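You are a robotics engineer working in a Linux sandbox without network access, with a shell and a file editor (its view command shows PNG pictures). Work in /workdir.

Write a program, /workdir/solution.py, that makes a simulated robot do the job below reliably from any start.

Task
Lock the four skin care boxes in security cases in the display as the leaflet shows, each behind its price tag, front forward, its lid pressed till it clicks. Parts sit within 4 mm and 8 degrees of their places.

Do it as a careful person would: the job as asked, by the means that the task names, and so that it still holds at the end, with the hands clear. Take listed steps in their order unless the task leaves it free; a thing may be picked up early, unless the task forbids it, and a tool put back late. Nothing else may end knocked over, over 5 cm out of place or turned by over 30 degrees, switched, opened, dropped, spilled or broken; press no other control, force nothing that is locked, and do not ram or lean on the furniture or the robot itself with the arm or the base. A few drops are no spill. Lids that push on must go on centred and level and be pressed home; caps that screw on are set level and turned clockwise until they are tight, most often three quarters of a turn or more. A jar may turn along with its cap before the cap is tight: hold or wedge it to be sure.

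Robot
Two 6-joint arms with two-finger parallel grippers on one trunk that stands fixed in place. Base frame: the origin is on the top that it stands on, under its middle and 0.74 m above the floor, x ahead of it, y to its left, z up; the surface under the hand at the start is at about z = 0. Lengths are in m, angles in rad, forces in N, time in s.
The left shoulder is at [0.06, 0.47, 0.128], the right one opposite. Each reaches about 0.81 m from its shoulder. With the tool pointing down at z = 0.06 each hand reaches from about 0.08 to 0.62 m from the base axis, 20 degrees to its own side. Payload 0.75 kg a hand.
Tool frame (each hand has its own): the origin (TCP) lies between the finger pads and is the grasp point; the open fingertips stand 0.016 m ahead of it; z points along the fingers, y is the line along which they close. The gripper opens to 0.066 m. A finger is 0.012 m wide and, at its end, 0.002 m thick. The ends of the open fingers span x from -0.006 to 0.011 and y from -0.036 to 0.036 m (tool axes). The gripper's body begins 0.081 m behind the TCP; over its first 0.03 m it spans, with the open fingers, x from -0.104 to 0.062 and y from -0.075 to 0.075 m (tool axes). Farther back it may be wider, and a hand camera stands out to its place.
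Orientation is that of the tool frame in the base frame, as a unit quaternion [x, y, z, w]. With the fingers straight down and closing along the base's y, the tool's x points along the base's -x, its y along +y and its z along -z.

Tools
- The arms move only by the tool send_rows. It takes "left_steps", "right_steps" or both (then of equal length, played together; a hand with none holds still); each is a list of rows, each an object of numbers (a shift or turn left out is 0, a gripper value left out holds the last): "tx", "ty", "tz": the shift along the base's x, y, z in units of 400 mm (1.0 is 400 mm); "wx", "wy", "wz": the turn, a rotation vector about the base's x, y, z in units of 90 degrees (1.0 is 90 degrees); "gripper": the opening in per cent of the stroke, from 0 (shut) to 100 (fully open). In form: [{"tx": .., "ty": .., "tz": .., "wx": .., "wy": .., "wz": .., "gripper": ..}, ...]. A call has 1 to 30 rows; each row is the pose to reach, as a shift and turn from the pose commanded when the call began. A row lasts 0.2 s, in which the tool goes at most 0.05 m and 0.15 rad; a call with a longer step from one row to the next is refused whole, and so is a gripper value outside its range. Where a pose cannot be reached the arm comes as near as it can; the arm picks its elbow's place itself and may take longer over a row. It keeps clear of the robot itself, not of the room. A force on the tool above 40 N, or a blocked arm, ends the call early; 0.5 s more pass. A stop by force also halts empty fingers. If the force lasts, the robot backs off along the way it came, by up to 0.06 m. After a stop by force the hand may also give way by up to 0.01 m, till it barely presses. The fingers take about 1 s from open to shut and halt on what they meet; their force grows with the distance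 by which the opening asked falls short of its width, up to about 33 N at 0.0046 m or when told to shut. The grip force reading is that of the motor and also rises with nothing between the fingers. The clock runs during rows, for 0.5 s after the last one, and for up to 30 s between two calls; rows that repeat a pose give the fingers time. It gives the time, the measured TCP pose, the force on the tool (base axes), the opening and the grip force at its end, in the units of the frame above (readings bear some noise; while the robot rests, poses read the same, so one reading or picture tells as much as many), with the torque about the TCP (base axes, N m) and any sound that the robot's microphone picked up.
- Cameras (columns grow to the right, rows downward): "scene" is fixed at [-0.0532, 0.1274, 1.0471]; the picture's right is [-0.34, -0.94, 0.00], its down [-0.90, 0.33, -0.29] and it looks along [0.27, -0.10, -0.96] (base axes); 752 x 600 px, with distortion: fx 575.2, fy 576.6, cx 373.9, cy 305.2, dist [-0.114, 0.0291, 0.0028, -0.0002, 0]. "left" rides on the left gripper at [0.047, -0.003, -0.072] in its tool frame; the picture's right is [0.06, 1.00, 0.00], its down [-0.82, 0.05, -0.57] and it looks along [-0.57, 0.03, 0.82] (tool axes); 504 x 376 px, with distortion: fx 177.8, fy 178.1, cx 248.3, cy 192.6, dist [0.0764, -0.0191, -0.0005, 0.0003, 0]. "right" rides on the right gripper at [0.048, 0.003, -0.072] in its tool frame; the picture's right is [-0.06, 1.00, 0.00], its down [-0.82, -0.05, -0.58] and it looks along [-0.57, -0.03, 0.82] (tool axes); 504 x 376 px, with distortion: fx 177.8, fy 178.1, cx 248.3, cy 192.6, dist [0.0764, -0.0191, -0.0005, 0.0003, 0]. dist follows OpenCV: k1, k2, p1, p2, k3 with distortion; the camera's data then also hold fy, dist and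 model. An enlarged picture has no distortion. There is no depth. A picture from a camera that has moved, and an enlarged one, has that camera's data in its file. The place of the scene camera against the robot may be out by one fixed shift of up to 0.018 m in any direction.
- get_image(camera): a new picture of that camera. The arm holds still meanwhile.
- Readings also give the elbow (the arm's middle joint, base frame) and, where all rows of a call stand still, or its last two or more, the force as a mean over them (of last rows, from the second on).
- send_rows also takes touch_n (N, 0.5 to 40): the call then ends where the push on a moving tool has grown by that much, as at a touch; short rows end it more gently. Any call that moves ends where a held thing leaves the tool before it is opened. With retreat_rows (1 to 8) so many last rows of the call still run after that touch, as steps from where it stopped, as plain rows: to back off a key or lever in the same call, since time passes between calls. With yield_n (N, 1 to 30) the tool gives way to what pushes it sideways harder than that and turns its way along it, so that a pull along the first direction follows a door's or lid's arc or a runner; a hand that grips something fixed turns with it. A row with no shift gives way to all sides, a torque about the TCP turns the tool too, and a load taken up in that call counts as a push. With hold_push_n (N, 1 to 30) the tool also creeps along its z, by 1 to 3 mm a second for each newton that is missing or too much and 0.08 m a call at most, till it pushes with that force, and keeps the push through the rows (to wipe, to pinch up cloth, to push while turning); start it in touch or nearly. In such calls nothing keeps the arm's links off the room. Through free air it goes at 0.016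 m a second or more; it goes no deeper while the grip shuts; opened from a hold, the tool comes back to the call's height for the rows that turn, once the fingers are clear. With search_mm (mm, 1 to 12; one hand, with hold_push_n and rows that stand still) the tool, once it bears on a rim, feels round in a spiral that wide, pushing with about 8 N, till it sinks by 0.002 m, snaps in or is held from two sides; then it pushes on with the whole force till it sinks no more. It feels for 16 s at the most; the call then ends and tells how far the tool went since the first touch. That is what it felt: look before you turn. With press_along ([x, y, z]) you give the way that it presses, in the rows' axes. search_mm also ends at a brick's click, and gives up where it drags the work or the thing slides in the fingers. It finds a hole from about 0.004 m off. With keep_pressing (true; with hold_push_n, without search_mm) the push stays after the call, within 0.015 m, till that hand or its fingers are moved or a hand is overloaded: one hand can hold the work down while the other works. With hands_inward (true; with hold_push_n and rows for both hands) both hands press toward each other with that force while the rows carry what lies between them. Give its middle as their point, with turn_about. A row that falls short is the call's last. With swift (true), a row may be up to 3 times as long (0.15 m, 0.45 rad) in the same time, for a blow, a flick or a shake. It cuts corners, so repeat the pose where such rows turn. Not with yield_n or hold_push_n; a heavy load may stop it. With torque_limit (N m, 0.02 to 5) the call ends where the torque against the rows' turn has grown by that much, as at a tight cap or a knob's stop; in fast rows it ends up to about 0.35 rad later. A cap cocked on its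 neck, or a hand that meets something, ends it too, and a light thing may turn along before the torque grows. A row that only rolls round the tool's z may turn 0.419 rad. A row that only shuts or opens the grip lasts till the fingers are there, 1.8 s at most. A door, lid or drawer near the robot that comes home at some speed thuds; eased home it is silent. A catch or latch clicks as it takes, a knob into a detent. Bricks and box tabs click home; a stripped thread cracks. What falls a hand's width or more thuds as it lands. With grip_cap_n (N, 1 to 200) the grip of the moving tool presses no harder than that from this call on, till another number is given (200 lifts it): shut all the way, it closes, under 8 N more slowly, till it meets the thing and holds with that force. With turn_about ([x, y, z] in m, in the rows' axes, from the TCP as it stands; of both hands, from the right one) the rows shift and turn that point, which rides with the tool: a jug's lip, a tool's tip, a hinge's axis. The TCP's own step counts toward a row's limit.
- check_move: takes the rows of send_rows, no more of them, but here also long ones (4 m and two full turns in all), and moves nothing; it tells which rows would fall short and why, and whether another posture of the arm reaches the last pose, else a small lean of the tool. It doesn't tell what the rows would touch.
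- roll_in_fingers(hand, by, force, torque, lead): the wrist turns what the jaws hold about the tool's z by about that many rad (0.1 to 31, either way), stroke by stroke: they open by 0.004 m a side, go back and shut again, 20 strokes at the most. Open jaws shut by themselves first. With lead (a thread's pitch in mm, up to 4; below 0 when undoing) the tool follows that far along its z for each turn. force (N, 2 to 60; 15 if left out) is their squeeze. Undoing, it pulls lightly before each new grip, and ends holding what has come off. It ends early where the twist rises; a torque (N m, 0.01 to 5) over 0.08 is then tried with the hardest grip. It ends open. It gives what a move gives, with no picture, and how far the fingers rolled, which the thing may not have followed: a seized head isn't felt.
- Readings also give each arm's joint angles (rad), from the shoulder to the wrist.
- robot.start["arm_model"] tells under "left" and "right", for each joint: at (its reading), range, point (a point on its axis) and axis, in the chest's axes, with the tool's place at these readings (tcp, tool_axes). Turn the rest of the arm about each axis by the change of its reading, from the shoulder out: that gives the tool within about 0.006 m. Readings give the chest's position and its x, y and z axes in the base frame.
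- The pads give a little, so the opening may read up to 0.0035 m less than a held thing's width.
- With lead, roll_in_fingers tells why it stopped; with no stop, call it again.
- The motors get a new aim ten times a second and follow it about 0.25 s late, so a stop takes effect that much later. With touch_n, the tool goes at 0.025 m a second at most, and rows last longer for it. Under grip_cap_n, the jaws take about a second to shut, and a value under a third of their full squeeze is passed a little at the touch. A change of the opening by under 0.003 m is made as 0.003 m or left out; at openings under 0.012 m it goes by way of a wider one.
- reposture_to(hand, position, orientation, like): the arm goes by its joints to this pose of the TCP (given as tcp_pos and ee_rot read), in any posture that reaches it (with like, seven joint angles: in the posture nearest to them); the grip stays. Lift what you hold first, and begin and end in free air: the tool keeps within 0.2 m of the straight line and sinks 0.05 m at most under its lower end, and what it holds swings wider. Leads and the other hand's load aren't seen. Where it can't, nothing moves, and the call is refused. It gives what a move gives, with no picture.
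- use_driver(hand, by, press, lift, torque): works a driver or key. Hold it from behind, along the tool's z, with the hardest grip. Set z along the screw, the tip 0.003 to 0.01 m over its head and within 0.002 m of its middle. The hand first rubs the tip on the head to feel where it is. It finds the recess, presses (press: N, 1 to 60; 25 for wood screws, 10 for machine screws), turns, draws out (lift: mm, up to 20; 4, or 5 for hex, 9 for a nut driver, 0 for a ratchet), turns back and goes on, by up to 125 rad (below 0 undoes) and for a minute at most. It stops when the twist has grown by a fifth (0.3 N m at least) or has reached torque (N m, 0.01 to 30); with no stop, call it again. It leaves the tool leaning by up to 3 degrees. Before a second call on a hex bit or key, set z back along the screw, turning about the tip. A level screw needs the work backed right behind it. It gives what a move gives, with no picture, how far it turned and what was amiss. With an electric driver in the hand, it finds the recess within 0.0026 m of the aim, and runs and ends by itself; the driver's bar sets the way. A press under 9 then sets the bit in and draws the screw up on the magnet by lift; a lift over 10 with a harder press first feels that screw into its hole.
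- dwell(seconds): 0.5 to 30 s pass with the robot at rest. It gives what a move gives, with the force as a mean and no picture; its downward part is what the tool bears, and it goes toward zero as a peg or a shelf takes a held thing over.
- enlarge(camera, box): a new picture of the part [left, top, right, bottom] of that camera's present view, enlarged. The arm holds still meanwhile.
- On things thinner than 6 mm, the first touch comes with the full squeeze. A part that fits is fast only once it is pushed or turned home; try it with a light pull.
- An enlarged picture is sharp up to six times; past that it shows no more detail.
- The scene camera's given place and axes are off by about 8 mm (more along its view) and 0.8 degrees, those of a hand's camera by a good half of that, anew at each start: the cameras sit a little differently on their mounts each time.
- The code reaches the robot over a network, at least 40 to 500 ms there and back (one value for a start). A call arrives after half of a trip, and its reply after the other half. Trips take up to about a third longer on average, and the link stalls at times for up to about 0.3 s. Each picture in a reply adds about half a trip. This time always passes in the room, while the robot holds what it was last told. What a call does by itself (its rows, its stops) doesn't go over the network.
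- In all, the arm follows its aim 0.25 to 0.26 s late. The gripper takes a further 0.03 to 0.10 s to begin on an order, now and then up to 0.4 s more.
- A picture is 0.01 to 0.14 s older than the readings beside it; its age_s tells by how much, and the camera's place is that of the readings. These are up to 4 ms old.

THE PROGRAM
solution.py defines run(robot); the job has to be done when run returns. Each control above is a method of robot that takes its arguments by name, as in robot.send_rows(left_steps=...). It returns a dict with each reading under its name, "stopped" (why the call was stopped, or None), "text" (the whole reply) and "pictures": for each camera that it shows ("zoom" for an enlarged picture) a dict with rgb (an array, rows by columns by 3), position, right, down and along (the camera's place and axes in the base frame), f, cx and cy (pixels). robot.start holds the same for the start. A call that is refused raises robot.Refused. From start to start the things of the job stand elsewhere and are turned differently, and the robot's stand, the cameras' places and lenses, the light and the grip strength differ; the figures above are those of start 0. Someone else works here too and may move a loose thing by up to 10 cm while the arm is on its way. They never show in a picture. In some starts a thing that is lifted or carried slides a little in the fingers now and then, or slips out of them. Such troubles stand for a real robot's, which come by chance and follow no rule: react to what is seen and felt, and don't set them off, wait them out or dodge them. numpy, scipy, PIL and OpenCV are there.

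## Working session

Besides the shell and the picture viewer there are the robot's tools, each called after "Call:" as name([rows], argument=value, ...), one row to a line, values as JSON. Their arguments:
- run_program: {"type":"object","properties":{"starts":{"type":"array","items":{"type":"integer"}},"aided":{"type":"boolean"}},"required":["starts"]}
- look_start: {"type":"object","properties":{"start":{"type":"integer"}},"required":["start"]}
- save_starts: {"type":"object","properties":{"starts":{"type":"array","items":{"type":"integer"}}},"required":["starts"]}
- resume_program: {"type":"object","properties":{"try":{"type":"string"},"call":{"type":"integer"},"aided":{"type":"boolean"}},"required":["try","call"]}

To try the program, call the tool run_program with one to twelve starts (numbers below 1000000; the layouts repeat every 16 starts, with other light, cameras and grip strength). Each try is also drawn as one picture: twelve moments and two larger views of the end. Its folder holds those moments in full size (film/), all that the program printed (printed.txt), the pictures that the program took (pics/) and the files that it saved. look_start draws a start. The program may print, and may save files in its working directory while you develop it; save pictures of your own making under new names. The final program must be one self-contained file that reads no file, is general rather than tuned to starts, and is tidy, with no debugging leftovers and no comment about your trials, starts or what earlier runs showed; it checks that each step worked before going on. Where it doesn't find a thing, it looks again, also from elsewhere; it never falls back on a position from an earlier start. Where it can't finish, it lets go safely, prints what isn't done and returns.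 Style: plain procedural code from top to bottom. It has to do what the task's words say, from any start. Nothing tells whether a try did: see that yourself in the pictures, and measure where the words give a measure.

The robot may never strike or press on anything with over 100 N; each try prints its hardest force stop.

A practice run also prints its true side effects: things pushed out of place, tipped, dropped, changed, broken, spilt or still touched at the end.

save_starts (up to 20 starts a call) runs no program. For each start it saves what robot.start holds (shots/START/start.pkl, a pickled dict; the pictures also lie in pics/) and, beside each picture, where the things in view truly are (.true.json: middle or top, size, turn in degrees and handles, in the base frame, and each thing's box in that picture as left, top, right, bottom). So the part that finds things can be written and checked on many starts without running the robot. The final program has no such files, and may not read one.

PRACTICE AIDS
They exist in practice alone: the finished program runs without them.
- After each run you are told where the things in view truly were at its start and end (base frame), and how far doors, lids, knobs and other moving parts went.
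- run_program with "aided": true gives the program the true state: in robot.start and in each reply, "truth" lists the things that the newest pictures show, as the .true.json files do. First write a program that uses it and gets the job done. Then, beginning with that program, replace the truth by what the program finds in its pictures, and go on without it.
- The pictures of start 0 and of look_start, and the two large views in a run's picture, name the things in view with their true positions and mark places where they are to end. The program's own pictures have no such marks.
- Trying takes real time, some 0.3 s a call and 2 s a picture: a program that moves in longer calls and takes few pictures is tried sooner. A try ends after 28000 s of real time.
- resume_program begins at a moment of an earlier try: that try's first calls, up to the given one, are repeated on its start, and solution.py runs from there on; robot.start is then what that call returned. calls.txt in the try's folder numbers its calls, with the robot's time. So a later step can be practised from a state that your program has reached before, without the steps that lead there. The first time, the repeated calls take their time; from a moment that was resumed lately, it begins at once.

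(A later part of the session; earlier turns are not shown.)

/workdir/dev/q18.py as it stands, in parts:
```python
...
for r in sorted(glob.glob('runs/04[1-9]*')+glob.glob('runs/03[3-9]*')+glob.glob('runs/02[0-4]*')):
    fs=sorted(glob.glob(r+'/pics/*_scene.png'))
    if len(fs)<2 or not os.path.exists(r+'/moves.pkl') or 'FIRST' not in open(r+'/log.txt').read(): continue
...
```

View /workdir/runs/051_start6008/film.png

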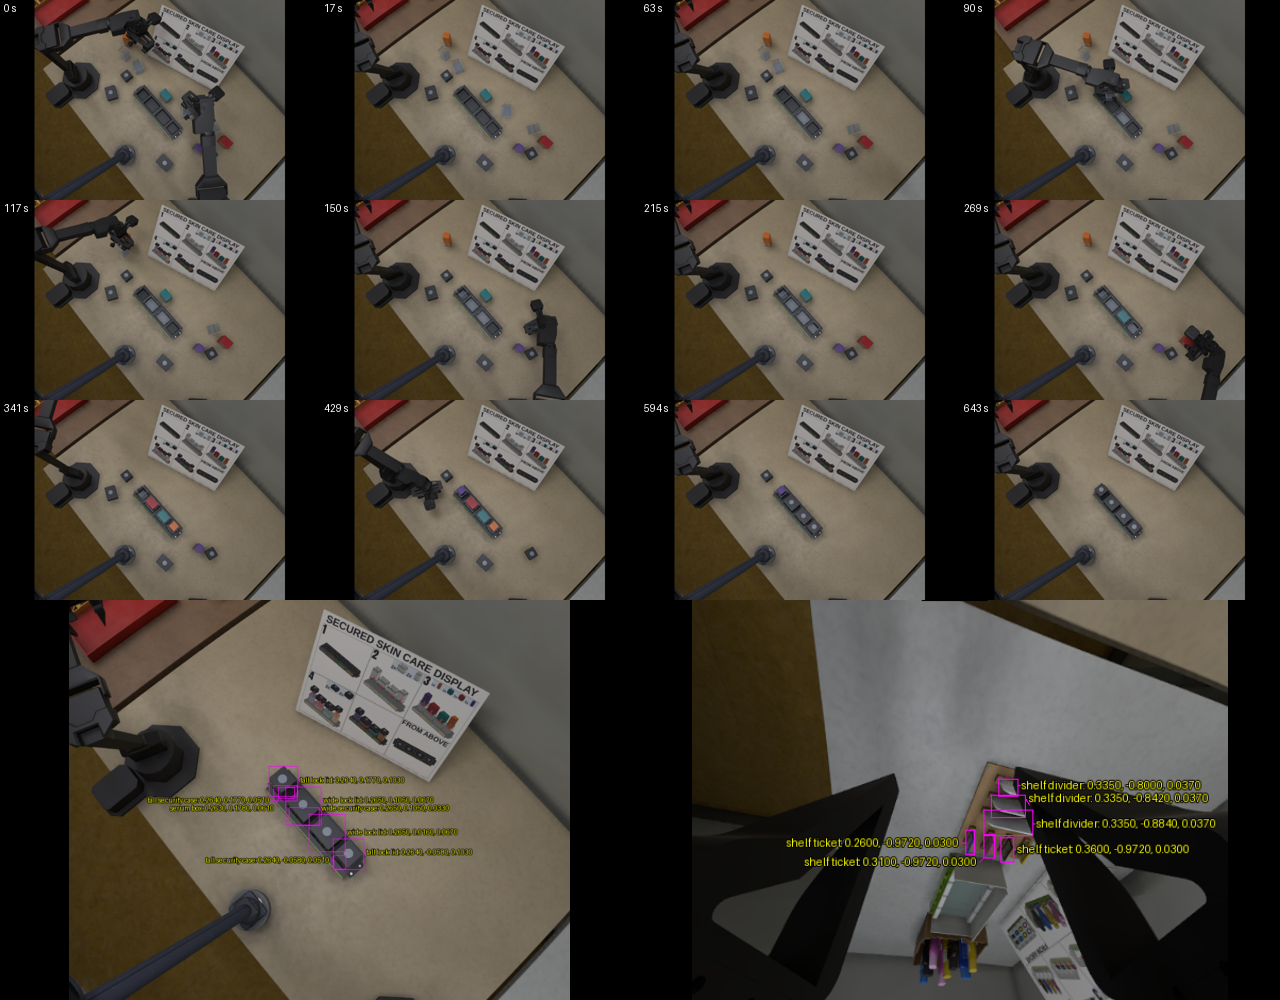

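```bash
cd /workdir && ls runs/051_start6008/pics | head -8; cat runs/051_start6008/pics/018_*.json | head -c 700; echo; cat > dev/q20.py <<'E'
import json,glob,sys,numpy as np
def cams(r):
    out=[]
    for f in sorted(glob.glob(r+'/pics/*_left.json')+glob.glob(r+'/pics/*_right.json')):
        j=json.load(open(f)); hand=f.split('_')[-1][:-5]
        R=np.c_[j['right'],j['down'],j['along']]
        s=1 if hand=='left' else -1
        M=np.c_[[0.06*s,1,0],[-0.82,0.05*s,-0.57],[-0.57,0.03*s,0.82]]
        T=R@np.linalg.inv(M); p=np.array(j['position'])-T@[0.047,-0.003*s,-0.072]
        out.append((int(f.split('/')[-1][:3]),hand,p,np.degrees(np.arctan2(T[1,1],T[0,1]))))
    return out
def check(r,name,xy,yaw,slot):
    c=cams(r)
    at=[x for x in c if np.hypot(*(x[2][:2]-xy))<0.03 and x[2][2]<0.085][-1]
    later=[x for x in c if x[0]>at[0] and x[1]==at[1] and np.hypot(*(x[2][:2]-slot))<0.03][:3]
    print(r,name,'grip at call',at[0],'over slot at',later[-1][0],'end heading %.0f'%((yaw+later[-1][3]-at[3]+180)%360-180))
if __name__=='__main__':
    check('runs/051_start6008','night',(0.415,-0.283),-86,(0.265,0.105))
    check('runs/051_start6008','day',(0.348,0.09),-91,(0.265,0.016))
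    check('runs/051_start5015','night',(0.327,-0.279),-97,(0.265,0.104))
E
python dev/q20.py; for r in runs/051_*; do echo $r $(ls $r/pics/*_scene.png | sed 's/.*pics.//; s/_scene.png//' | tr '\n' ' '); done
```

```text
000_left.json
000_left.png
000_right.json
000_right.png
000_scene.json
000_scene.png
009_scene.json
009_scene.png

runs/051_start6008 night grip at call 167 over slot at 177 end heading -91
runs/051_start6008 day grip at call 143 over slot at 153 end heading -89
runs/051_start5015 night grip at call 169 over slot at 179 end heading -92
runs/051_start10012 000 009 332 587
runs/051_start1003 000 009 027 242 516
runs/051_start11005 000 009 031 479
runs/051_start12014 000 008 016 543
runs/051_start2004 000 009 385
runs/051_start3013 000 008 626
runs/051_start4006 000 008 556
runs/051_start5015 000 008 394
runs/051_start6008 000 009 443
runs/051_start7001 000 009 506
runs/051_start8010 000 009 222 705
runs/051_start9003 000 008 505cat: 'runs/051_start6008/pics/018_*.json': No such file or directory
```

```bash
cd /workdir && cat > dev/q21.py <<'E'
import glob,sys,cv2,numpy as np
rows=[]
for spec in sys.argv[2:]:
    r,n=spec.split(':'); n=int(n); r=glob.glob('runs/'+r)[0]
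    fs=[f for f in sorted(glob.glob(r+'/pics/*.png'))]
    num=lambda f:int(f.split('/')[-1][:3])
    hand=[f for f in fs if num(f)<n and num(f)>0 and ('left' in f or 'right' in f)][-3:]
    scene=[f for f in fs if 'scene' in f and num(f)<=n][-2:]
    ims=[]
    for f in hand+scene:
        im=cv2.resize(np.clip(cv2.imread(f)*1.4,0,255).astype(np.uint8),(376,290),interpolation=cv2.INTER_AREA)
        cv2.putText(im,r.split('start')[1]+' '+f.split('/')[-1][:-4],(4,16),0,0.55,(0,255,255),2); ims.append(im)
    ims=[np.zeros((290,376,3),np.uint8)]*(5-len(ims))+ims
    rows.append(np.hstack(ims))
cv2.imwrite(sys.argv[1],np.vstack(rows))
E
python dev/q21.py view/rec1.png 051_start10012:332 051_start1003:27 051_start1003:242 051_start11005:31 051_start12014:16 051_start8010:222
```

```text
(no output)
```

View /workdir/view/rec1.png

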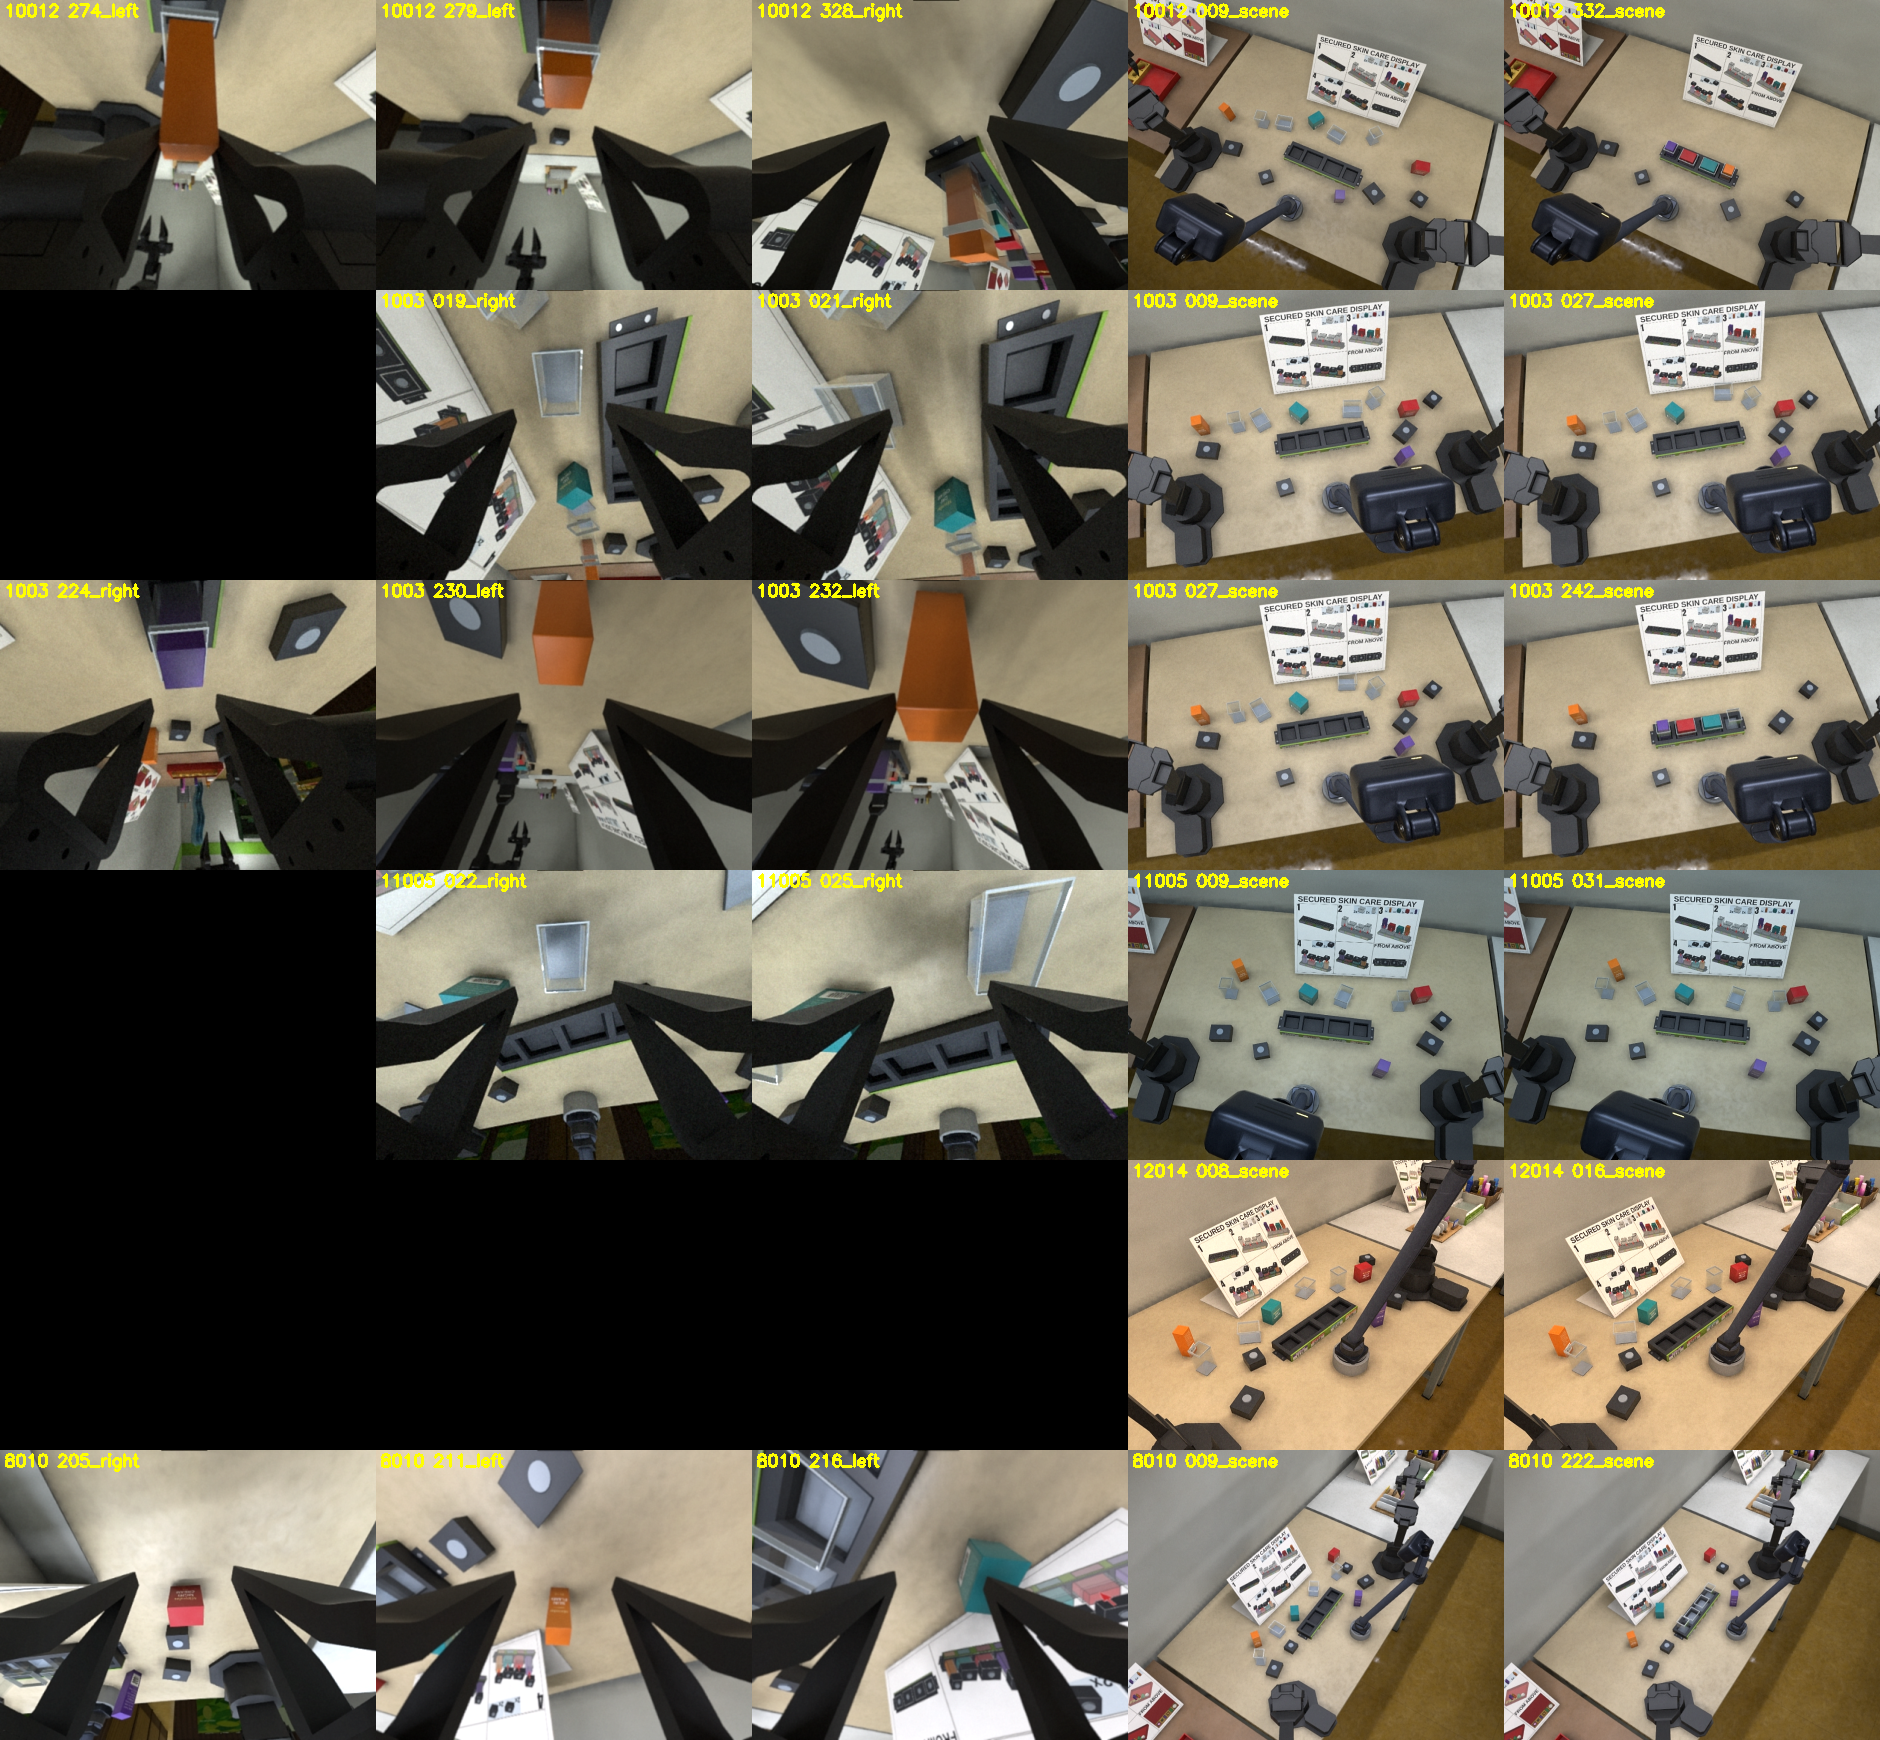

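```bash
cd /workdir && ls runs/051_start1003/pics | grep png | awk -F_ '$1>=224 && $1<=275' | tr '\n' ' '; echo; grep -c get_image runs/051_start1003/calls.txt; awk '$3=="s"' runs/051_start1003/calls.txt | sed -n 195,240p | tr '\n' ';'
```

```text
224_right.png 230_left.png 232_left.png 242_scene.png 243_zoom.png 244_zoom.png 247_left.png 252_left.png 255_left.png 257_left.png 260_left.png 262_left.png 265_left.png 267_left.png 269_left.png 271_left.png 275_left.png 
119
195 359.3 s get_image;196 361.5 s send_rows;197 361.8 s get_image;198 363.6 s send_rows;199 365.7 s send_rows;200 366.8 s send_rows;201 368.5 s send_rows;202 370.1 s send_rows;203 376.4 s send_rows;204 377.6 s reposture_to;205 378.8 s reposture_to;206 379.1 s get_image;207 379.8 s enlarge;208 380.4 s enlarge;209 386.2 s send_rows;210 388.9 s send_rows;211 389.3 s get_image;212 395.9 s send_rows;213 398.6 s send_rows;214 402.3 s send_rows;215 402.7 s get_image;216 403.3 s check_move;217 408.6 s send_rows;218 408.9 s get_image;219 411.1 s send_rows;220 411.5 s get_image;221 413.4 s send_rows;222 415.1 s send_rows;223 415.5 s get_image;224 422.2 s send_rows;225 422.7 s get_image;226 424.4 s send_rows;227 424.8 s get_image;228 426.2 s send_rows;229 426.6 s get_image;230 428.1 s send_rows;231 428.5 s get_image;232 430.4 s send_rows;233 430.7 s get_image;234 433.2 s send_rows;235 434.5 s send_rows;236 436.2 s send_rows;237 436.6 s get_image;238 437.4 s check_move;239 437.8 s check_move;240 438.2 s check_move;
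```

Call:
run_program(starts=[20000,30001,40002,50003,60015,70016,80017,90018,100019,110031,120014,130010])

```text
start 20000: the program ran to its end; ended at 516 s after 465 calls; force stops 0; side effects: none; picture: runs/052_start20000/film.png
truly, at the start (base frame, m): tall security case middle [0.379, 0.322, 0.043], turned -42.0 degrees; serum box middle [0.135, -0.181, 0.049], turned -103.0 degrees; wide security case middle [0.374, 0.198, 0.025], turned -44.0 degrees; night cream box middle [0.425, -0.262, 0.031], turned -73.0 degrees; wide security case middle [0.389, -0.042, 0.025], turned -119.0 degrees; day cream box middle [0.337, 0.099, 0.031], turned 111.0 degrees; tall security case middle [0.242, -0.235, 0.043], turned -109.0 degrees; sun fluid box middle [0.276, 0.419, 0.049], turned 160.0 degrees; tall lock lid middle [0.068, 0.194, 0.017], turned -19.0 degrees; wide lock lid middle [0.203, 0.341, 0.017], turned -88.0 degrees; wide lock lid middle [0.069, -0.291, 0.017], turned -51.0 degrees; tall lock lid middle [0.27, -0.435, 0.017], turned -136.0 degrees; security case leaflet middle [0.576, 0.099, 0.133], turned -89.0 degrees
truly, at the end (base frame, m): tall security case middle [0.214, 0.128, 0.051], turned -90.0 degrees; serum box middle [0.214, 0.128, 0.061], turned -89.0 degrees; wide security case middle [0.214, -0.035, 0.033], turned -90.0 degrees; night cream box middle [0.213, 0.056, 0.043], turned -90.0 degrees; wide security case middle [0.214, 0.055, 0.033], turned -90.0 degrees; day cream box middle [0.213, -0.034, 0.043], turned -91.0 degrees; tall security case middle [0.214, -0.108, 0.051], turned -1.0 degrees; sun fluid box middle [0.214, -0.107, 0.061], turned -90.0 degrees; tall lock lid middle [0.214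, 0.128, 0.103], turned -180.0 degrees; wide lock lid middle [0.214, 0.055, 0.067], turned 90.0 degrees; wide lock lid middle [0.214, -0.035, 0.067], turned -90.0 degrees; tall lock lid middle [0.214, -0.108, 0.103], turned -1.0 degrees; shelf divider middle [0.285, -0.85, 0.037], turned -90.0 degrees; shelf divider middle [0.285, -0.892, 0.037], turned -90.0 degrees; shelf divider middle [0.285, -0.934, 0.037], turned -90.0 degrees; shelf ticket middle [0.21, -1.022, 0.03], turned -90.0 degrees
All four boxes are locked in their cases.

start 30001: the program ran to its end; ended at 529 s after 456 calls; force stops 0; side effects: none; picture: runs/052_start30001/film.png
truly, at the start (base frame, m): tall security case middle [0.339, 0.383, 0.043], turned 133.0 degrees; serum box middle [0.115, -0.245, 0.049], turned -80.0 degrees; wide security case middle [0.407, 0.199, 0.025], turned -114.0 degrees; night cream box middle [0.299, -0.35, 0.031], turned -92.0 degrees; wide security case middle [0.328, -0.074, 0.025], turned -75.0 degrees; day cream box middle [0.33, 0.059, 0.031], turned -172.0 degrees; tall security case middle [0.223, -0.211, 0.043], turned -120.0 degrees; sun fluid box middle [0.395, 0.309, 0.049], turned -42.0 degrees; tall lock lid middle [0.302, 0.136, 0.017], turned -81.0 degrees; wide lock lid middle [0.117, 0.225, 0.017], turned -99.0 degrees; wide lock lid middle [0.077, -0.326, 0.017], turned -71.0 degrees; tall lock lid middle [0.279, -0.44, 0.017], turned 43.0 degrees; security case leaflet middle [0.537, -0.127, 0.133], turned -71.0 degrees; shelf divider middle [0.285, -0.85, 0.037], turned -90.0 degrees
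truly, at the end (base frame, m): tall security case middle [0.215, 0.128, 0.051], turned 90.0 degrees; serum box middle [0.216, 0.127, 0.061], turned -90.0 degrees; wide security case middle [0.214, -0.034, 0.033], turned 90.0 degrees; night cream box middle [0.215, 0.054, 0.043], turned -90.0 degrees; wide security case middle [0.215, 0.055, 0.033], turned -90.0 degrees; day cream box middle [0.214, -0.034, 0.043], turned -90.0 degrees; tall security case middle [0.216, -0.107, 0.051], turned 0.0 degrees; sun fluid box middle [0.216, -0.107, 0.061], turned -90.0 degrees; tall lock lid middle [0.215, 0.128, 0.103], turned 180.0 degrees; wide lock lid middle [0.215, 0.055, 0.067], turned 90.0 degrees; wide lock lid middle [0.214, -0.034, 0.067], turned -90.0 degrees; tall lock lid middle [0.216, -0.107, 0.103], turned 90.0 degrees; shelf divider middle [0.285, -0.85, 0.037], turned -90.0 degrees; shelf divider middle [0.285, -0.892, 0.037], turned -90.0 degrees; shelf divider middle [0.285, -0.934, 0.037], turned -90.0 degrees; shelf ticket middle [0.21, -1.022, 0.03], turned -90.0 degrees
All four boxes are locked in their cases.

start 40002: the program ran to its end; ended at 465 s after 381 calls; force stops 0; side effects: none; picture: runs/052_start40002/film.png
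truly, at the start (base frame, m): tall security case middle [0.372, 0.374, 0.043], turned -52.0 degrees; serum box middle [0.262, -0.201, 0.049], turned 58.0 degrees; wide security case middle [0.394, 0.216, 0.025], turned 42.0 degrees; night cream box middle [0.383, -0.353, 0.031], turned -91.0 degrees; wide security case middle [0.372, -0.015, 0.025], turned -104.0 degrees; day cream box middle [0.379, 0.098, 0.031], turned -82.0 degrees; tall security case middle [0.343, -0.216, 0.043], turned -109.0 degrees; sun fluid box middle [0.419, 0.301, 0.049], turned -85.0 degrees; tall lock lid middle [0.142, 0.16, 0.017], turned 119.0 degrees; wide lock lid middle [0.224, 0.351, 0.017], turned -125.0 degrees; wide lock lid middle [0.297, -0.328, 0.017], turned -121.0 degrees; tall lock lid middle [0.297, -0.433, 0.017], turned -86.0 degrees; security case leaflet middle [0.621, 0.089, 0.133], turned -100.0 degrees
truly, at the end (base frame, m): tall security case middle [0.264, 0.128, 0.051], turned 90.0 degrees; serum box middle [0.264, 0.128, 0.061], turned -90.0 degrees; wide security case middle [0.264, 0.054, 0.033], turned 90.0 degrees; night cream box middle [0.264, 0.053, 0.043], turned -90.0 degrees; wide security case middle [0.265, -0.034, 0.033], turned -90.0 degrees; day cream box middle [0.265, -0.034, 0.043], turned -90.0 degrees; tall security case middle [0.265, -0.106, 0.051], turned 0.0 degrees; sun fluid box middle [0.265, -0.106, 0.061], turned -90.0 degrees; tall lock lid middle [0.264, 0.128, 0.103], turned 0.0 degrees; wide lock lid middle [0.264, 0.054, 0.067], turned -90.0 degrees; wide lock lid middle [0.265, -0.034, 0.067], turned -89.0 degrees; tall lock lid middle [0.265, -0.106, 0.103], turned 91.0 degrees; shelf divider middle [0.335,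 -0.85, 0.037], turned -90.0 degrees; shelf divider middle [0.335, -0.892, 0.037], turned -90.0 degrees; shelf divider middle [0.335, -0.934, 0.037], turned -90.0 degrees; shelf ticket middle [0.26, -1.022, 0.03], turned -90.0 degrees
All four boxes are locked in their cases.

start 50003: the program ran to its end; ended at 506 s after 443 calls; force stops 0; side effects: none; picture: runs/052_start50003/film.png
truly, at the start (base frame, m): tall security case middle [0.382, 0.409, 0.043], turned -82.0 degrees; serum box middle [0.158, -0.129, 0.049], turned -108.0 degrees; wide security case middle [0.369, 0.293, 0.025], turned 111.0 degrees; night cream box middle [0.45, -0.223, 0.031], turned -44.0 degrees; wide security case middle [0.365, -0.004, 0.025], turned -28.0 degrees; day cream box middle [0.402, 0.184, 0.031], turned -128.0 degrees; tall security case middle [0.232, -0.199, 0.043], turned -113.0 degrees; sun fluid box middle [0.395, 0.477, 0.049], turned -102.0 degrees; tall lock lid middle [0.168, 0.185, 0.017], turned -76.0 degrees; wide lock lid middle [0.22, 0.42, 0.017], turned -75.0 degrees; wide lock lid middle [0.14, -0.279, 0.017], turned -102.0 degrees; tall lock lid middle [0.282, -0.363, 0.017], turned -80.0 degrees; security case leaflet middle [0.584, 0.14, 0.133], turned -88.0 degrees
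truly, at the end (base frame, m): tall security case middle [0.265, 0.177, 0.051], turned 90.0 degrees; serum box middle [0.264, 0.177, 0.061], turned -90.0 degrees; wide security case middle [0.265, 0.016, 0.033], turned 90.0 degrees; night cream box middle [0.265, 0.104, 0.043], turned -90.0 degrees; wide security case middle [0.265, 0.105, 0.033], turned -90.0 degrees; day cream box middle [0.266, 0.016, 0.043], turned -90.0 degrees; tall security case middle [0.265, -0.057, 0.051], turned 0.0 degrees; sun fluid box middle [0.266, -0.057, 0.061], turned -90.0 degrees; tall lock lid middle [0.265, 0.177, 0.103], turned -180.0 degrees; wide lock lid middle [0.265, 0.105, 0.067], turned -90.0 degrees; wide lock lid middle [0.265, 0.016, 0.067], turned -90.0 degrees; tall lock lid middle [0.265, -0.057, 0.103], turned 90.0 degrees; shelf divider middle [0.335, -0.8, 0.037], turned -90.0 degrees; shelf divider middle [0.335, -0.842, 0.037], turned -90.0 degrees; shelf divider middle [0.335, -0.884, 0.037], turned -90.0 degrees; shelf ticket middle [0.26, -0.972, 0.03], turned -90.0 degrees
All four boxes are locked in their cases.

start 60015: the program ran to its end; ended at 791 s after 626 calls; force stops 0; side effects: none; picture: runs/052_start60015/film.png
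truly, at the start (base frame, m): tall security case middle [0.467, 0.302, 0.043], turned -45.0 degrees; serum box middle [0.219, -0.17, 0.049], turned -69.0 degrees; wide security case middle [0.461, 0.217, 0.025], turned -100.0 degrees; night cream box middle [0.408, -0.298, 0.031], turned -90.0 degrees; wide security case middle [0.386, -0.065, 0.025], turned -93.0 degrees; day cream box middle [0.384, 0.15, 0.031], turned -111.0 degrees; tall security case middle [0.333, -0.2, 0.043], turned -112.0 degrees; sun fluid box middle [0.451, 0.467, 0.049], turned -52.0 degrees; tall lock lid middle [0.172, 0.27, 0.017], turned -89.0 degrees; wide lock lid middle [0.233, 0.428, 0.017], turned -160.0 degrees; wide lock lid middle [0.175, -0.319, 0.017], turned -57.0 degrees; tall lock lid middle [0.219, -0.415, 0.017], turned -101.0 degrees; security case leaflet middle [0.553, -0.063, 0.133], turned -88.0 degrees
truly, at the end (base frame, m): tall security case middle [0.266, 0.178, 0.051], turned -180.0 degrees; serum box middle [0.267, 0.179, 0.061], turned -90.0 degrees; wide security case middle [0.266, 0.104, 0.033], turned -90.0 degrees; night cream box middle [0.266, 0.103, 0.043], turned -90.0 degrees; wide security case middle [0.265, 0.015, 0.033], turned -90.0 degrees; day cream box middle [0.265, 0.014, 0.043], turned -90.0 degrees; tall security case middle [0.265, -0.058, 0.051], turned -1.0 degrees; sun fluid box middle [0.264, -0.058, 0.061], turned -90.0 degrees; tall lock lid middle [0.266, 0.178, 0.103], turned -180.0 degrees; wide lock lid middle [0.266, 0.104, 0.067], turned -90.0 degrees; wide lock lid middle [0.265, 0.015, 0.067], turned 90.0 degrees; tall lock lid middle [0.265, -0.058, 0.103], turned -1.0 degrees; shelf divider middle [0.335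, -0.8, 0.037], turned -90.0 degrees; shelf divider middle [0.335, -0.842, 0.037], turned -90.0 degrees; shelf divider middle [0.335, -0.884, 0.037], turned -90.0 degrees; shelf ticket middle [0.26, -0.972, 0.03], turned -90.0 degrees
All four boxes are locked in their cases.

start 70016: the program ran to its end; ended at 616 s after 474 calls; force stops 0; side effects: none; picture: runs/052_start70016/film.png
truly, at the start (base frame, m): tall security case middle [0.379, 0.322, 0.043], turned -42.0 degrees; serum box middle [0.135, -0.181, 0.049], turned -103.0 degrees; wide security case middle [0.374, 0.198, 0.025], turned -44.0 degrees; night cream box middle [0.425, -0.262, 0.031], turned -73.0 degrees; wide security case middle [0.389, -0.042, 0.025], turned -119.0 degrees; day cream box middle [0.337, 0.099, 0.031], turned 111.0 degrees; tall security case middle [0.242, -0.235, 0.043], turned -109.0 degrees; sun fluid box middle [0.276, 0.419, 0.049], turned 160.0 degrees; tall lock lid middle [0.068, 0.194, 0.017], turned -19.0 degrees; wide lock lid middle [0.203, 0.341, 0.017], turned -88.0 degrees; wide lock lid middle [0.069, -0.291, 0.017], turned -51.0 degrees; tall lock lid middle [0.27, -0.435, 0.017], turned -136.0 degrees; security case leaflet middle [0.576, 0.099, 0.133], turned -89.0 degrees
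truly, at the end (base frame, m): tall security case middle [0.214, 0.128, 0.051], turned 90.0 degrees; serum box middle [0.214, 0.127, 0.061], turned -91.0 degrees; wide security case middle [0.216, -0.033, 0.033], turned -90.0 degrees; night cream box middle [0.214, 0.054, 0.043], turned -90.0 degrees; wide security case middle [0.214, 0.055, 0.033], turned -90.0 degrees; day cream box middle [0.215, -0.033, 0.043], turned -90.0 degrees; tall security case middle [0.215, -0.108, 0.051], turned 0.0 degrees; sun fluid box middle [0.215, -0.107, 0.061], turned -90.0 degrees; tall lock lid middle [0.214, 0.128, 0.103], turned 90.0 degrees; wide lock lid middle [0.214, 0.055, 0.067], turned 90.0 degrees; wide lock lid middle [0.216, -0.033, 0.067], turned -90.0 degrees; tall lock lid middle [0.215, -0.108, 0.103], turned 0.0 degrees; shelf divider middle [0.285, -0.85, 0.037], turned -90.0 degrees; shelf divider middle [0.285, -0.892, 0.037], turned -90.0 degrees; shelf divider middle [0.285, -0.934, 0.037], turned -90.0 degrees; shelf ticket middle [0.21, -1.022, 0.03], turned -90.0 degrees
All four boxes are locked in their cases.

start 80017: the program ran to its end; ended at 630 s after 512 calls; force stops 0; side effects: none; picture: runs/052_start80017/film.png
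truly, at the start (base frame, m): tall security case middle [0.339, 0.383, 0.043], turned 133.0 degrees; serum box middle [0.115, -0.245, 0.049], turned -80.0 degrees; wide security case middle [0.407, 0.199, 0.025], turned -114.0 degrees; night cream box middle [0.299, -0.35, 0.031], turned -92.0 degrees; wide security case middle [0.328, -0.074, 0.025], turned -75.0 degrees; day cream box middle [0.33, 0.059, 0.031], turned -172.0 degrees; tall security case middle [0.223, -0.211, 0.043], turned -120.0 degrees; sun fluid box middle [0.395, 0.309, 0.049], turned -42.0 degrees; tall lock lid middle [0.302, 0.136, 0.017], turned -81.0 degrees; wide lock lid middle [0.117, 0.225, 0.017], turned -99.0 degrees; wide lock lid middle [0.077, -0.326, 0.017], turned -71.0 degrees; tall lock lid middle [0.279, -0.44, 0.017], turned 43.0 degrees; security case leaflet middle [0.537, -0.127, 0.133], turned -71.0 degrees
truly, at the end (base frame, m): tall security case middle [0.214, 0.128, 0.051], turned -90.0 degrees; serum box middle [0.214, 0.128, 0.061], turned -90.0 degrees; wide security case middle [0.214, -0.035, 0.033], turned 90.0 degrees; night cream box middle [0.213, 0.054, 0.043], turned -90.0 degrees; wide security case middle [0.214, 0.055, 0.033], turned -90.0 degrees; day cream box middle [0.214, -0.035, 0.043], turned -90.0 degrees; tall security case middle [0.214, -0.108, 0.051], turned 0.0 degrees; sun fluid box middle [0.215, -0.107, 0.061], turned -90.0 degrees; tall lock lid middle [0.214, 0.128, 0.103], turned 0.0 degrees; wide lock lid middle [0.214, 0.055, 0.067], turned -90.0 degrees; wide lock lid middle [0.214, -0.035, 0.067], turned -90.0 degrees; tall lock lid middle [0.214, -0.108, 0.103], turned -180.0 degrees; shelf divider middle [0.285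, -0.85, 0.037], turned -90.0 degrees; shelf divider middle [0.285, -0.892, 0.037], turned -90.0 degrees; shelf divider middle [0.285, -0.934, 0.037], turned -90.0 degrees; hair mask jar middle [0.07, 1.14, 0.025], turned -90.0 degrees
All four boxes are locked in their cases.

start 90018: the program ran to its end; ended at 608 s after 367 calls; force stops 0; side effects: none; picture: runs/052_start90018/film.png
truly, at the start (base frame, m): tall security case middle [0.372, 0.374, 0.043], turned -52.0 degrees; serum box middle [0.262, -0.201, 0.049], turned 58.0 degrees; wide security case middle [0.394, 0.216, 0.025], turned 42.0 degrees; night cream box middle [0.383, -0.353, 0.031], turned -91.0 degrees; wide security case middle [0.372, -0.015, 0.025], turned -104.0 degrees; day cream box middle [0.379, 0.098, 0.031], turned -82.0 degrees; tall security case middle [0.343, -0.216, 0.043], turned -109.0 degrees; sun fluid box middle [0.419, 0.301, 0.049], turned -85.0 degrees; tall lock lid middle [0.142, 0.16, 0.017], turned 119.0 degrees; wide lock lid middle [0.224, 0.351, 0.017], turned -125.0 degrees; wide lock lid middle [0.297, -0.328, 0.017], turned -121.0 degrees; tall lock lid middle [0.297, -0.433, 0.017], turned -86.0 degrees; security case leaflet middle [0.621, 0.089, 0.133], turned -100.0 degrees
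truly, at the end (base frame, m): tall security case middle [0.266, 0.127, 0.051], turned -90.0 degrees; serum box middle [0.267, 0.126, 0.061], turned -91.0 degrees; wide security case middle [0.266, -0.034, 0.033], turned -90.0 degrees; night cream box middle [0.267, 0.055, 0.043], turned -90.0 degrees; wide security case middle [0.266, 0.054, 0.033], turned 90.0 degrees; day cream box middle [0.266, -0.033, 0.043], turned -90.0 degrees; tall security case middle [0.265, -0.108, 0.051], turned 180.0 degrees; sun fluid box middle [0.266, -0.108, 0.061], turned -90.0 degrees; tall lock lid middle [0.266, 0.127, 0.103], turned 180.0 degrees; wide lock lid middle [0.266, 0.054, 0.067], turned 90.0 degrees; wide lock lid middle [0.266, -0.034, 0.067], turned -90.0 degrees; tall lock lid middle [0.265, -0.108, 0.103], turned -90.0 degrees; shelf divider middle [0.335, -0.85, 0.037], turned -90.0 degrees; shelf divider middle [0.335, -0.892, 0.037], turned -90.0 degrees; shelf divider middle [0.335, -0.934, 0.037], turned -90.0 degrees; shelf ticket middle [0.26, -1.022, 0.03], turned -90.0 degrees
All four boxes are locked in their cases.

start 100019: the program ran to its end; ended at 647 s after 499 calls; force stops 0; side effects: none; picture: runs/052_start100019/film.png
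truly, at the start (base frame, m): tall security case middle [0.382, 0.409, 0.043], turned -82.0 degrees; serum box middle [0.158, -0.129, 0.049], turned -108.0 degrees; wide security case middle [0.369, 0.293, 0.025], turned 111.0 degrees; night cream box middle [0.45, -0.223, 0.031], turned -44.0 degrees; wide security case middle [0.365, -0.004, 0.025], turned -28.0 degrees; day cream box middle [0.402, 0.184, 0.031], turned -128.0 degrees; tall security case middle [0.232, -0.199, 0.043], turned -113.0 degrees; sun fluid box middle [0.395, 0.477, 0.049], turned -102.0 degrees; tall lock lid middle [0.168, 0.185, 0.017], turned -76.0 degrees; wide lock lid middle [0.22, 0.42, 0.017], turned -75.0 degrees; wide lock lid middle [0.14, -0.279, 0.017], turned -102.0 degrees; tall lock lid middle [0.282, -0.363, 0.017], turned -80.0 degrees; security case leaflet middle [0.584, 0.14, 0.133], turned -88.0 degrees
truly, at the end (base frame, m): tall security case middle [0.266, 0.178, 0.051], turned -90.0 degrees; serum box middle [0.266, 0.177, 0.061], turned -91.0 degrees; wide security case middle [0.265, 0.015, 0.033], turned -90.0 degrees; wide security case middle [0.264, 0.104, 0.033], turned 90.0 degrees; tall security case middle [0.264, -0.058, 0.051], turned -180.0 degrees; sun fluid box middle [0.264, -0.058, 0.061], turned -90.0 degrees; tall lock lid middle [0.266, 0.178, 0.103], turned -90.0 degrees; wide lock lid middle [0.264, 0.104, 0.067], turned 90.0 degrees; wide lock lid middle [0.265, 0.015, 0.067], turned 89.0 degrees; tall lock lid middle [0.264, -0.058, 0.103], turned -90.0 degrees; shelf divider middle [0.335, -0.8, 0.037], turned -90.0 degrees; shelf divider middle [0.335, -0.842, 0.037], turned -90.0 degrees; shelf divider middle [0.335, -0.884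, 0.037], turned -90.0 degrees; shelf ticket middle [0.26, -0.972, 0.03], turned -90.0 degrees; shelf ticket middle [0.31, -0.972, 0.03], turned -90.0 degrees; shelf ticket middle [0.36, -0.972, 0.03], turned -90.0 degrees
All four boxes are locked in their cases.

start 110031: the program ran to its end; ended at 648 s after 499 calls; force stops 0; side effects: none; picture: runs/052_start110031/film.png
truly, at the start (base frame, m): tall security case middle [0.467, 0.302, 0.043], turned -45.0 degrees; serum box middle [0.219, -0.17, 0.049], turned -69.0 degrees; wide security case middle [0.461, 0.217, 0.025], turned -100.0 degrees; night cream box middle [0.408, -0.298, 0.031], turned -90.0 degrees; wide security case middle [0.386, -0.065, 0.025], turned -93.0 degrees; day cream box middle [0.384, 0.15, 0.031], turned -111.0 degrees; tall security case middle [0.333, -0.2, 0.043], turned -112.0 degrees; sun fluid box middle [0.451, 0.467, 0.049], turned -52.0 degrees; tall lock lid middle [0.172, 0.27, 0.017], turned -89.0 degrees; wide lock lid middle [0.233, 0.428, 0.017], turned -160.0 degrees; wide lock lid middle [0.175, -0.319, 0.017], turned -57.0 degrees; tall lock lid middle [0.219, -0.415, 0.017], turned -101.0 degrees; security case leaflet middle [0.553, -0.063, 0.133], turned -88.0 degrees
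truly, at the end (base frame, m): tall security case middle [0.265, 0.177, 0.051], turned 0.0 degrees; serum box middle [0.266, 0.176, 0.061], turned -90.0 degrees; wide security case middle [0.265, 0.104, 0.033], turned -89.0 degrees; night cream box middle [0.266, 0.105, 0.043], turned -90.0 degrees; wide security case middle [0.266, 0.016, 0.033], turned -90.0 degrees; day cream box middle [0.266, 0.015, 0.043], turned -90.0 degrees; tall security case middle [0.266, -0.058, 0.051], turned 0.0 degrees; sun fluid box middle [0.265, -0.057, 0.061], turned -90.0 degrees; tall lock lid middle [0.265, 0.177, 0.103], turned -90.0 degrees; wide lock lid middle [0.265, 0.104, 0.067], turned -89.0 degrees; wide lock lid middle [0.266, 0.016, 0.067], turned 90.0 degrees; tall lock lid middle [0.266, -0.058, 0.103], turned 0.0 degrees; shelf divider middle [0.335, -0.8, 0.037], turned -90.0 degrees; shelf divider middle [0.335, -0.842, 0.037], turned -90.0 degrees; shelf divider middle [0.335, -0.884, 0.037], turned -90.0 degrees; shelf ticket middle [0.26, -0.972, 0.03], turned -90.0 degrees
All four boxes are locked in their cases.

start 120014: the program ran to its end; ended at 584 s after 605 calls; force stops 0; side effects: none; picture: runs/052_start120014/film.png
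truly, at the start (base frame, m): tall security case middle [0.279, 0.293, 0.043], turned -75.0 degrees; serum box middle [0.043, -0.187, 0.049], turned -111.0 degrees; wide security case middle [0.285, 0.131, 0.025], turned 52.0 degrees; night cream box middle [0.23, -0.367, 0.031], turned -106.0 degrees; wide security case middle [0.324, -0.15, 0.025], turned -77.0 degrees; day cream box middle [0.304, 0.024, 0.031], turned -75.0 degrees; tall security case middle [0.256, -0.251, 0.043], turned -98.0 degrees; sun fluid box middle [0.369, 0.295, 0.049], turned 120.0 degrees; tall lock lid middle [0.197, 0.184, 0.017], turned -103.0 degrees; wide lock lid middle [0.096, 0.286, 0.017], turned -70.0 degrees; wide lock lid middle [0.052, -0.327, 0.017], turned -76.0 degrees; tall lock lid middle [0.285, -0.474, 0.017], turned -113.0 degrees; security case leaflet middle [0.518, -0.087, 0.133], turned -79.0 degrees
truly, at the end (base frame, m): tall security case middle [0.165, 0.078, 0.051], turned 180.0 degrees; serum box middle [0.164, 0.077, 0.061], turned -90.0 degrees; wide security case middle [0.166, 0.005, 0.033], turned -90.0 degrees; night cream box middle [0.166, 0.004, 0.043], turned -90.0 degrees; wide security case middle [0.165, -0.085, 0.033], turned -90.0 degrees; day cream box middle [0.165, -0.085, 0.043], turned -90.0 degrees; tall security case middle [0.165, -0.158, 0.051], turned 0.0 degrees; sun fluid box middle [0.165, -0.157, 0.061], turned -90.0 degrees; tall lock lid middle [0.165, 0.078, 0.103], turned 90.0 degrees; wide lock lid middle [0.166, 0.005, 0.067], turned -90.0 degrees; wide lock lid middle [0.165, -0.085, 0.067], turned -90.0 degrees; tall lock lid middle [0.165, -0.158, 0.103], turned 0.0 degrees; shelf divider middle [0.235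, -0.9, 0.037], turned -90.0 degrees; shelf divider middle [0.235, -0.942, 0.037], turned -90.0 degrees; shelf divider middle [0.235, -0.984, 0.037], turned -90.0 degrees
All four boxes are locked in their cases.

start 130010: the program ran to its end; ended at 574 s after 657 calls; force stops 0; side effects: none; picture: runs/052_start130010/film.png
truly, at the start (base frame, m): tall security case middle [0.301, 0.38, 0.043], turned -60.0 degrees; serum box middle [0.094, -0.137, 0.049], turned -152.0 degrees; wide security case middle [0.33, 0.213, 0.025], turned -1.0 degrees; night cream box middle [0.351, -0.337, 0.031], turned 85.0 degrees; wide security case middle [0.319, -0.086, 0.025], turned -61.0 degrees; day cream box middle [0.311, 0.094, 0.031], turned 128.0 degrees; tall security case middle [0.272, -0.234, 0.043], turned -100.0 degrees; sun fluid box middle [0.369, 0.318, 0.049], turned -123.0 degrees; tall lock lid middle [0.225, 0.25, 0.017], turned -89.0 degrees; wide lock lid middle [0.222, 0.383, 0.017], turned -76.0 degrees; wide lock lid middle [0.12, -0.276, 0.017], turned -112.0 degrees; tall lock lid middle [0.252, -0.305, 0.017], turned -4.0 degrees; security case leaflet middle [0.504, 0.017, 0.133], turned -94.0 degrees
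truly, at the end (base frame, m): tall security case middle [0.215, 0.128, 0.051], turned -90.0 degrees; serum box middle [0.214, 0.129, 0.061], turned -90.0 degrees; wide security case middle [0.214, -0.035, 0.033], turned 90.0 degrees; night cream box middle [0.215, 0.056, 0.043], turned -90.0 degrees; wide security case middle [0.215, 0.055, 0.033], turned -90.0 degrees; day cream box middle [0.214, -0.034, 0.043], turned -90.0 degrees; tall security case middle [0.214, -0.108, 0.051], turned -90.0 degrees; sun fluid box middle [0.215, -0.107, 0.061], turned -90.0 degrees; tall lock lid middle [0.215, 0.128, 0.103], turned 180.0 degrees; wide lock lid middle [0.215, 0.055, 0.067], turned 90.0 degrees; wide lock lid middle [0.214, -0.035, 0.067], turned -90.0 degrees; tall lock lid middle [0.214, -0.108, 0.103], turned 0.0 degrees; shelf divider middle [0.285, -0.85, 0.037], turned -90.0 degrees; shelf divider middle [0.285, -0.892, 0.037], turned -90.0 degrees; shelf divider middle [0.285, -0.934, 0.037], turned -90.0 degrees; shelf ticket middle [0.21, -1.022, 0.03], turned -90.0 degrees
All four boxes are locked in their cases.
```

```bash
cd /workdir && python - <<'E'
import sys; sys.path.insert(0,'dev')
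from q20 import check
check('runs/052_start100019','night',(0.45,-0.223),-44,(0.265,0.104))
check('runs/052_start100019','day',(0.402,0.184),-128,(0.265,0.015))
E
for r in runs/052_*; do echo $r $(ls $r/pics/*_scene.png | sed 's/.*pics.//; s/_scene.png//' | tr '\n' ' ') "| repostures at" $(grep reposture $r/calls.txt | awk '$1>12{print $1}' | tr '\n' ' '); done; for r in runs/051_*; do echo $r "| repostures at" $(grep reposture $r/calls.txt | awk '$1>12{print $1}' | tr '\n' ' '); done
```

```text
runs/052_start100019 night grip at call 168 over slot at 178 end heading -91
runs/052_start100019 day grip at call 143 over slot at 153 end heading -91
runs/052_start100019 000 009 050 543 | repostures at
runs/052_start110031 000 009 541 | repostures at
runs/052_start120014 000 008 103 340 503 643 | repostures at
runs/052_start130010 000 009 700 | repostures at
runs/052_start20000 000 010 504 | repostures at
runs/052_start30001 000 008 495 | repostures at
runs/052_start40002 000 008 419 | repostures at
runs/052_start50003 000 009 483 | repostures at
runs/052_start60015 000 009 020 287 664 | repostures at
runs/052_start70016 000 010 020 516 | repostures at
runs/052_start80017 000 008 017 423 555 | repostures at
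runs/052_start90018 000 009 409 | repostures at
runs/051_start10012 | repostures at
runs/051_start1003 | repostures at 204 205
runs/051_start11005 | repostures at
runs/051_start12014 | repostures at
runs/051_start2004 | repostures at
runs/051_start3013 | repostures at
runs/051_start4006 | repostures at
runs/051_start5015 | repostures at
runs/051_start6008 | repostures at
runs/051_start7001 | repostures at
runs/051_start8010 | repostures at
runs/051_start9003 | repostures at
```

View /workdir/runs/052_start60015/film.png

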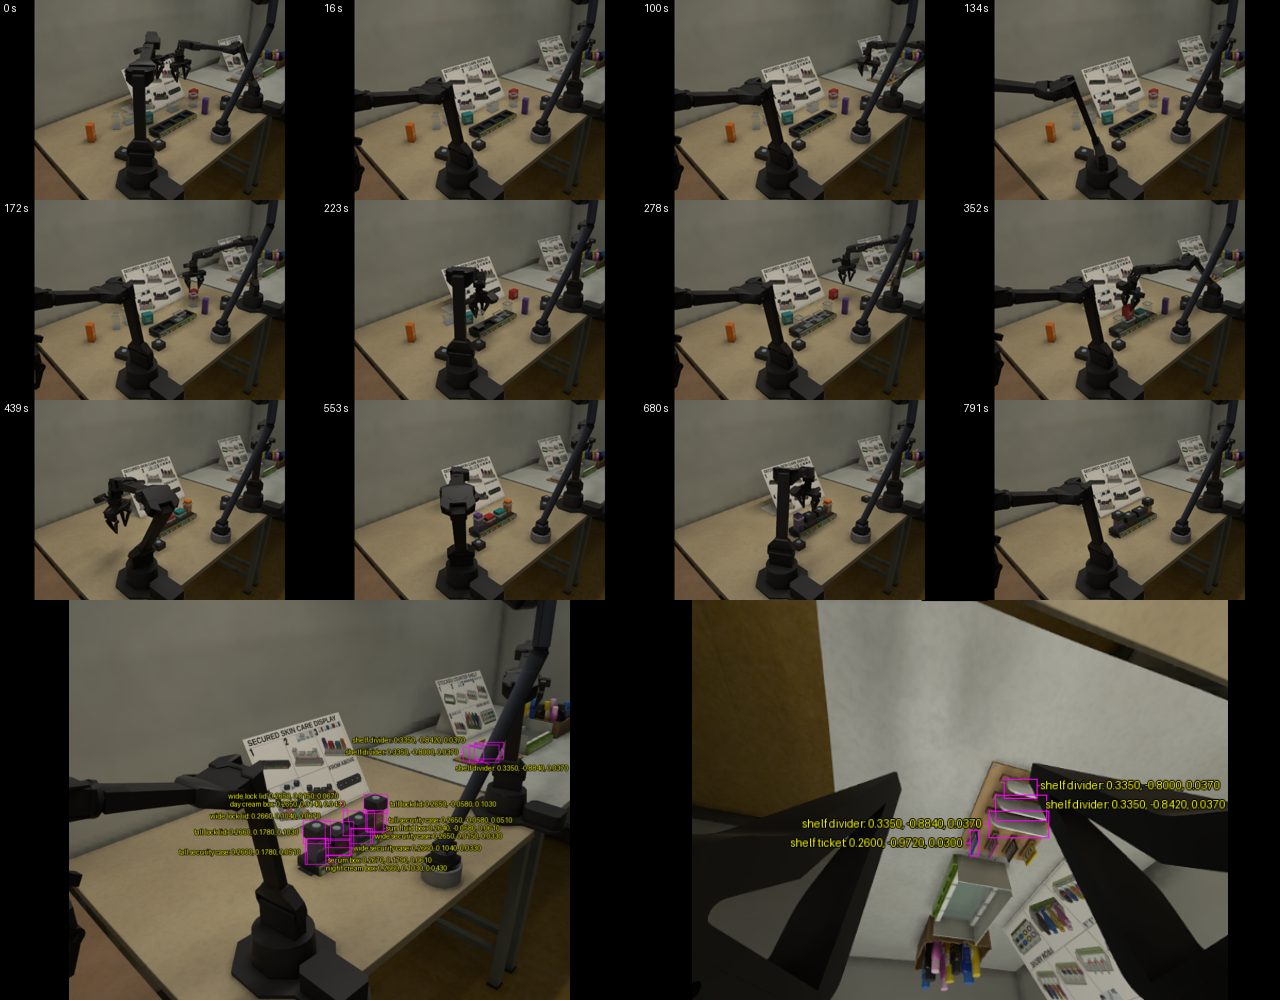

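```bash
cd /workdir && python dev/q21.py view/rec2.png 052_start100019:50 052_start120014:103 052_start120014:340 052_start120014:503 052_start60015:287 052_start80017:423
```

```text
(no output)
```

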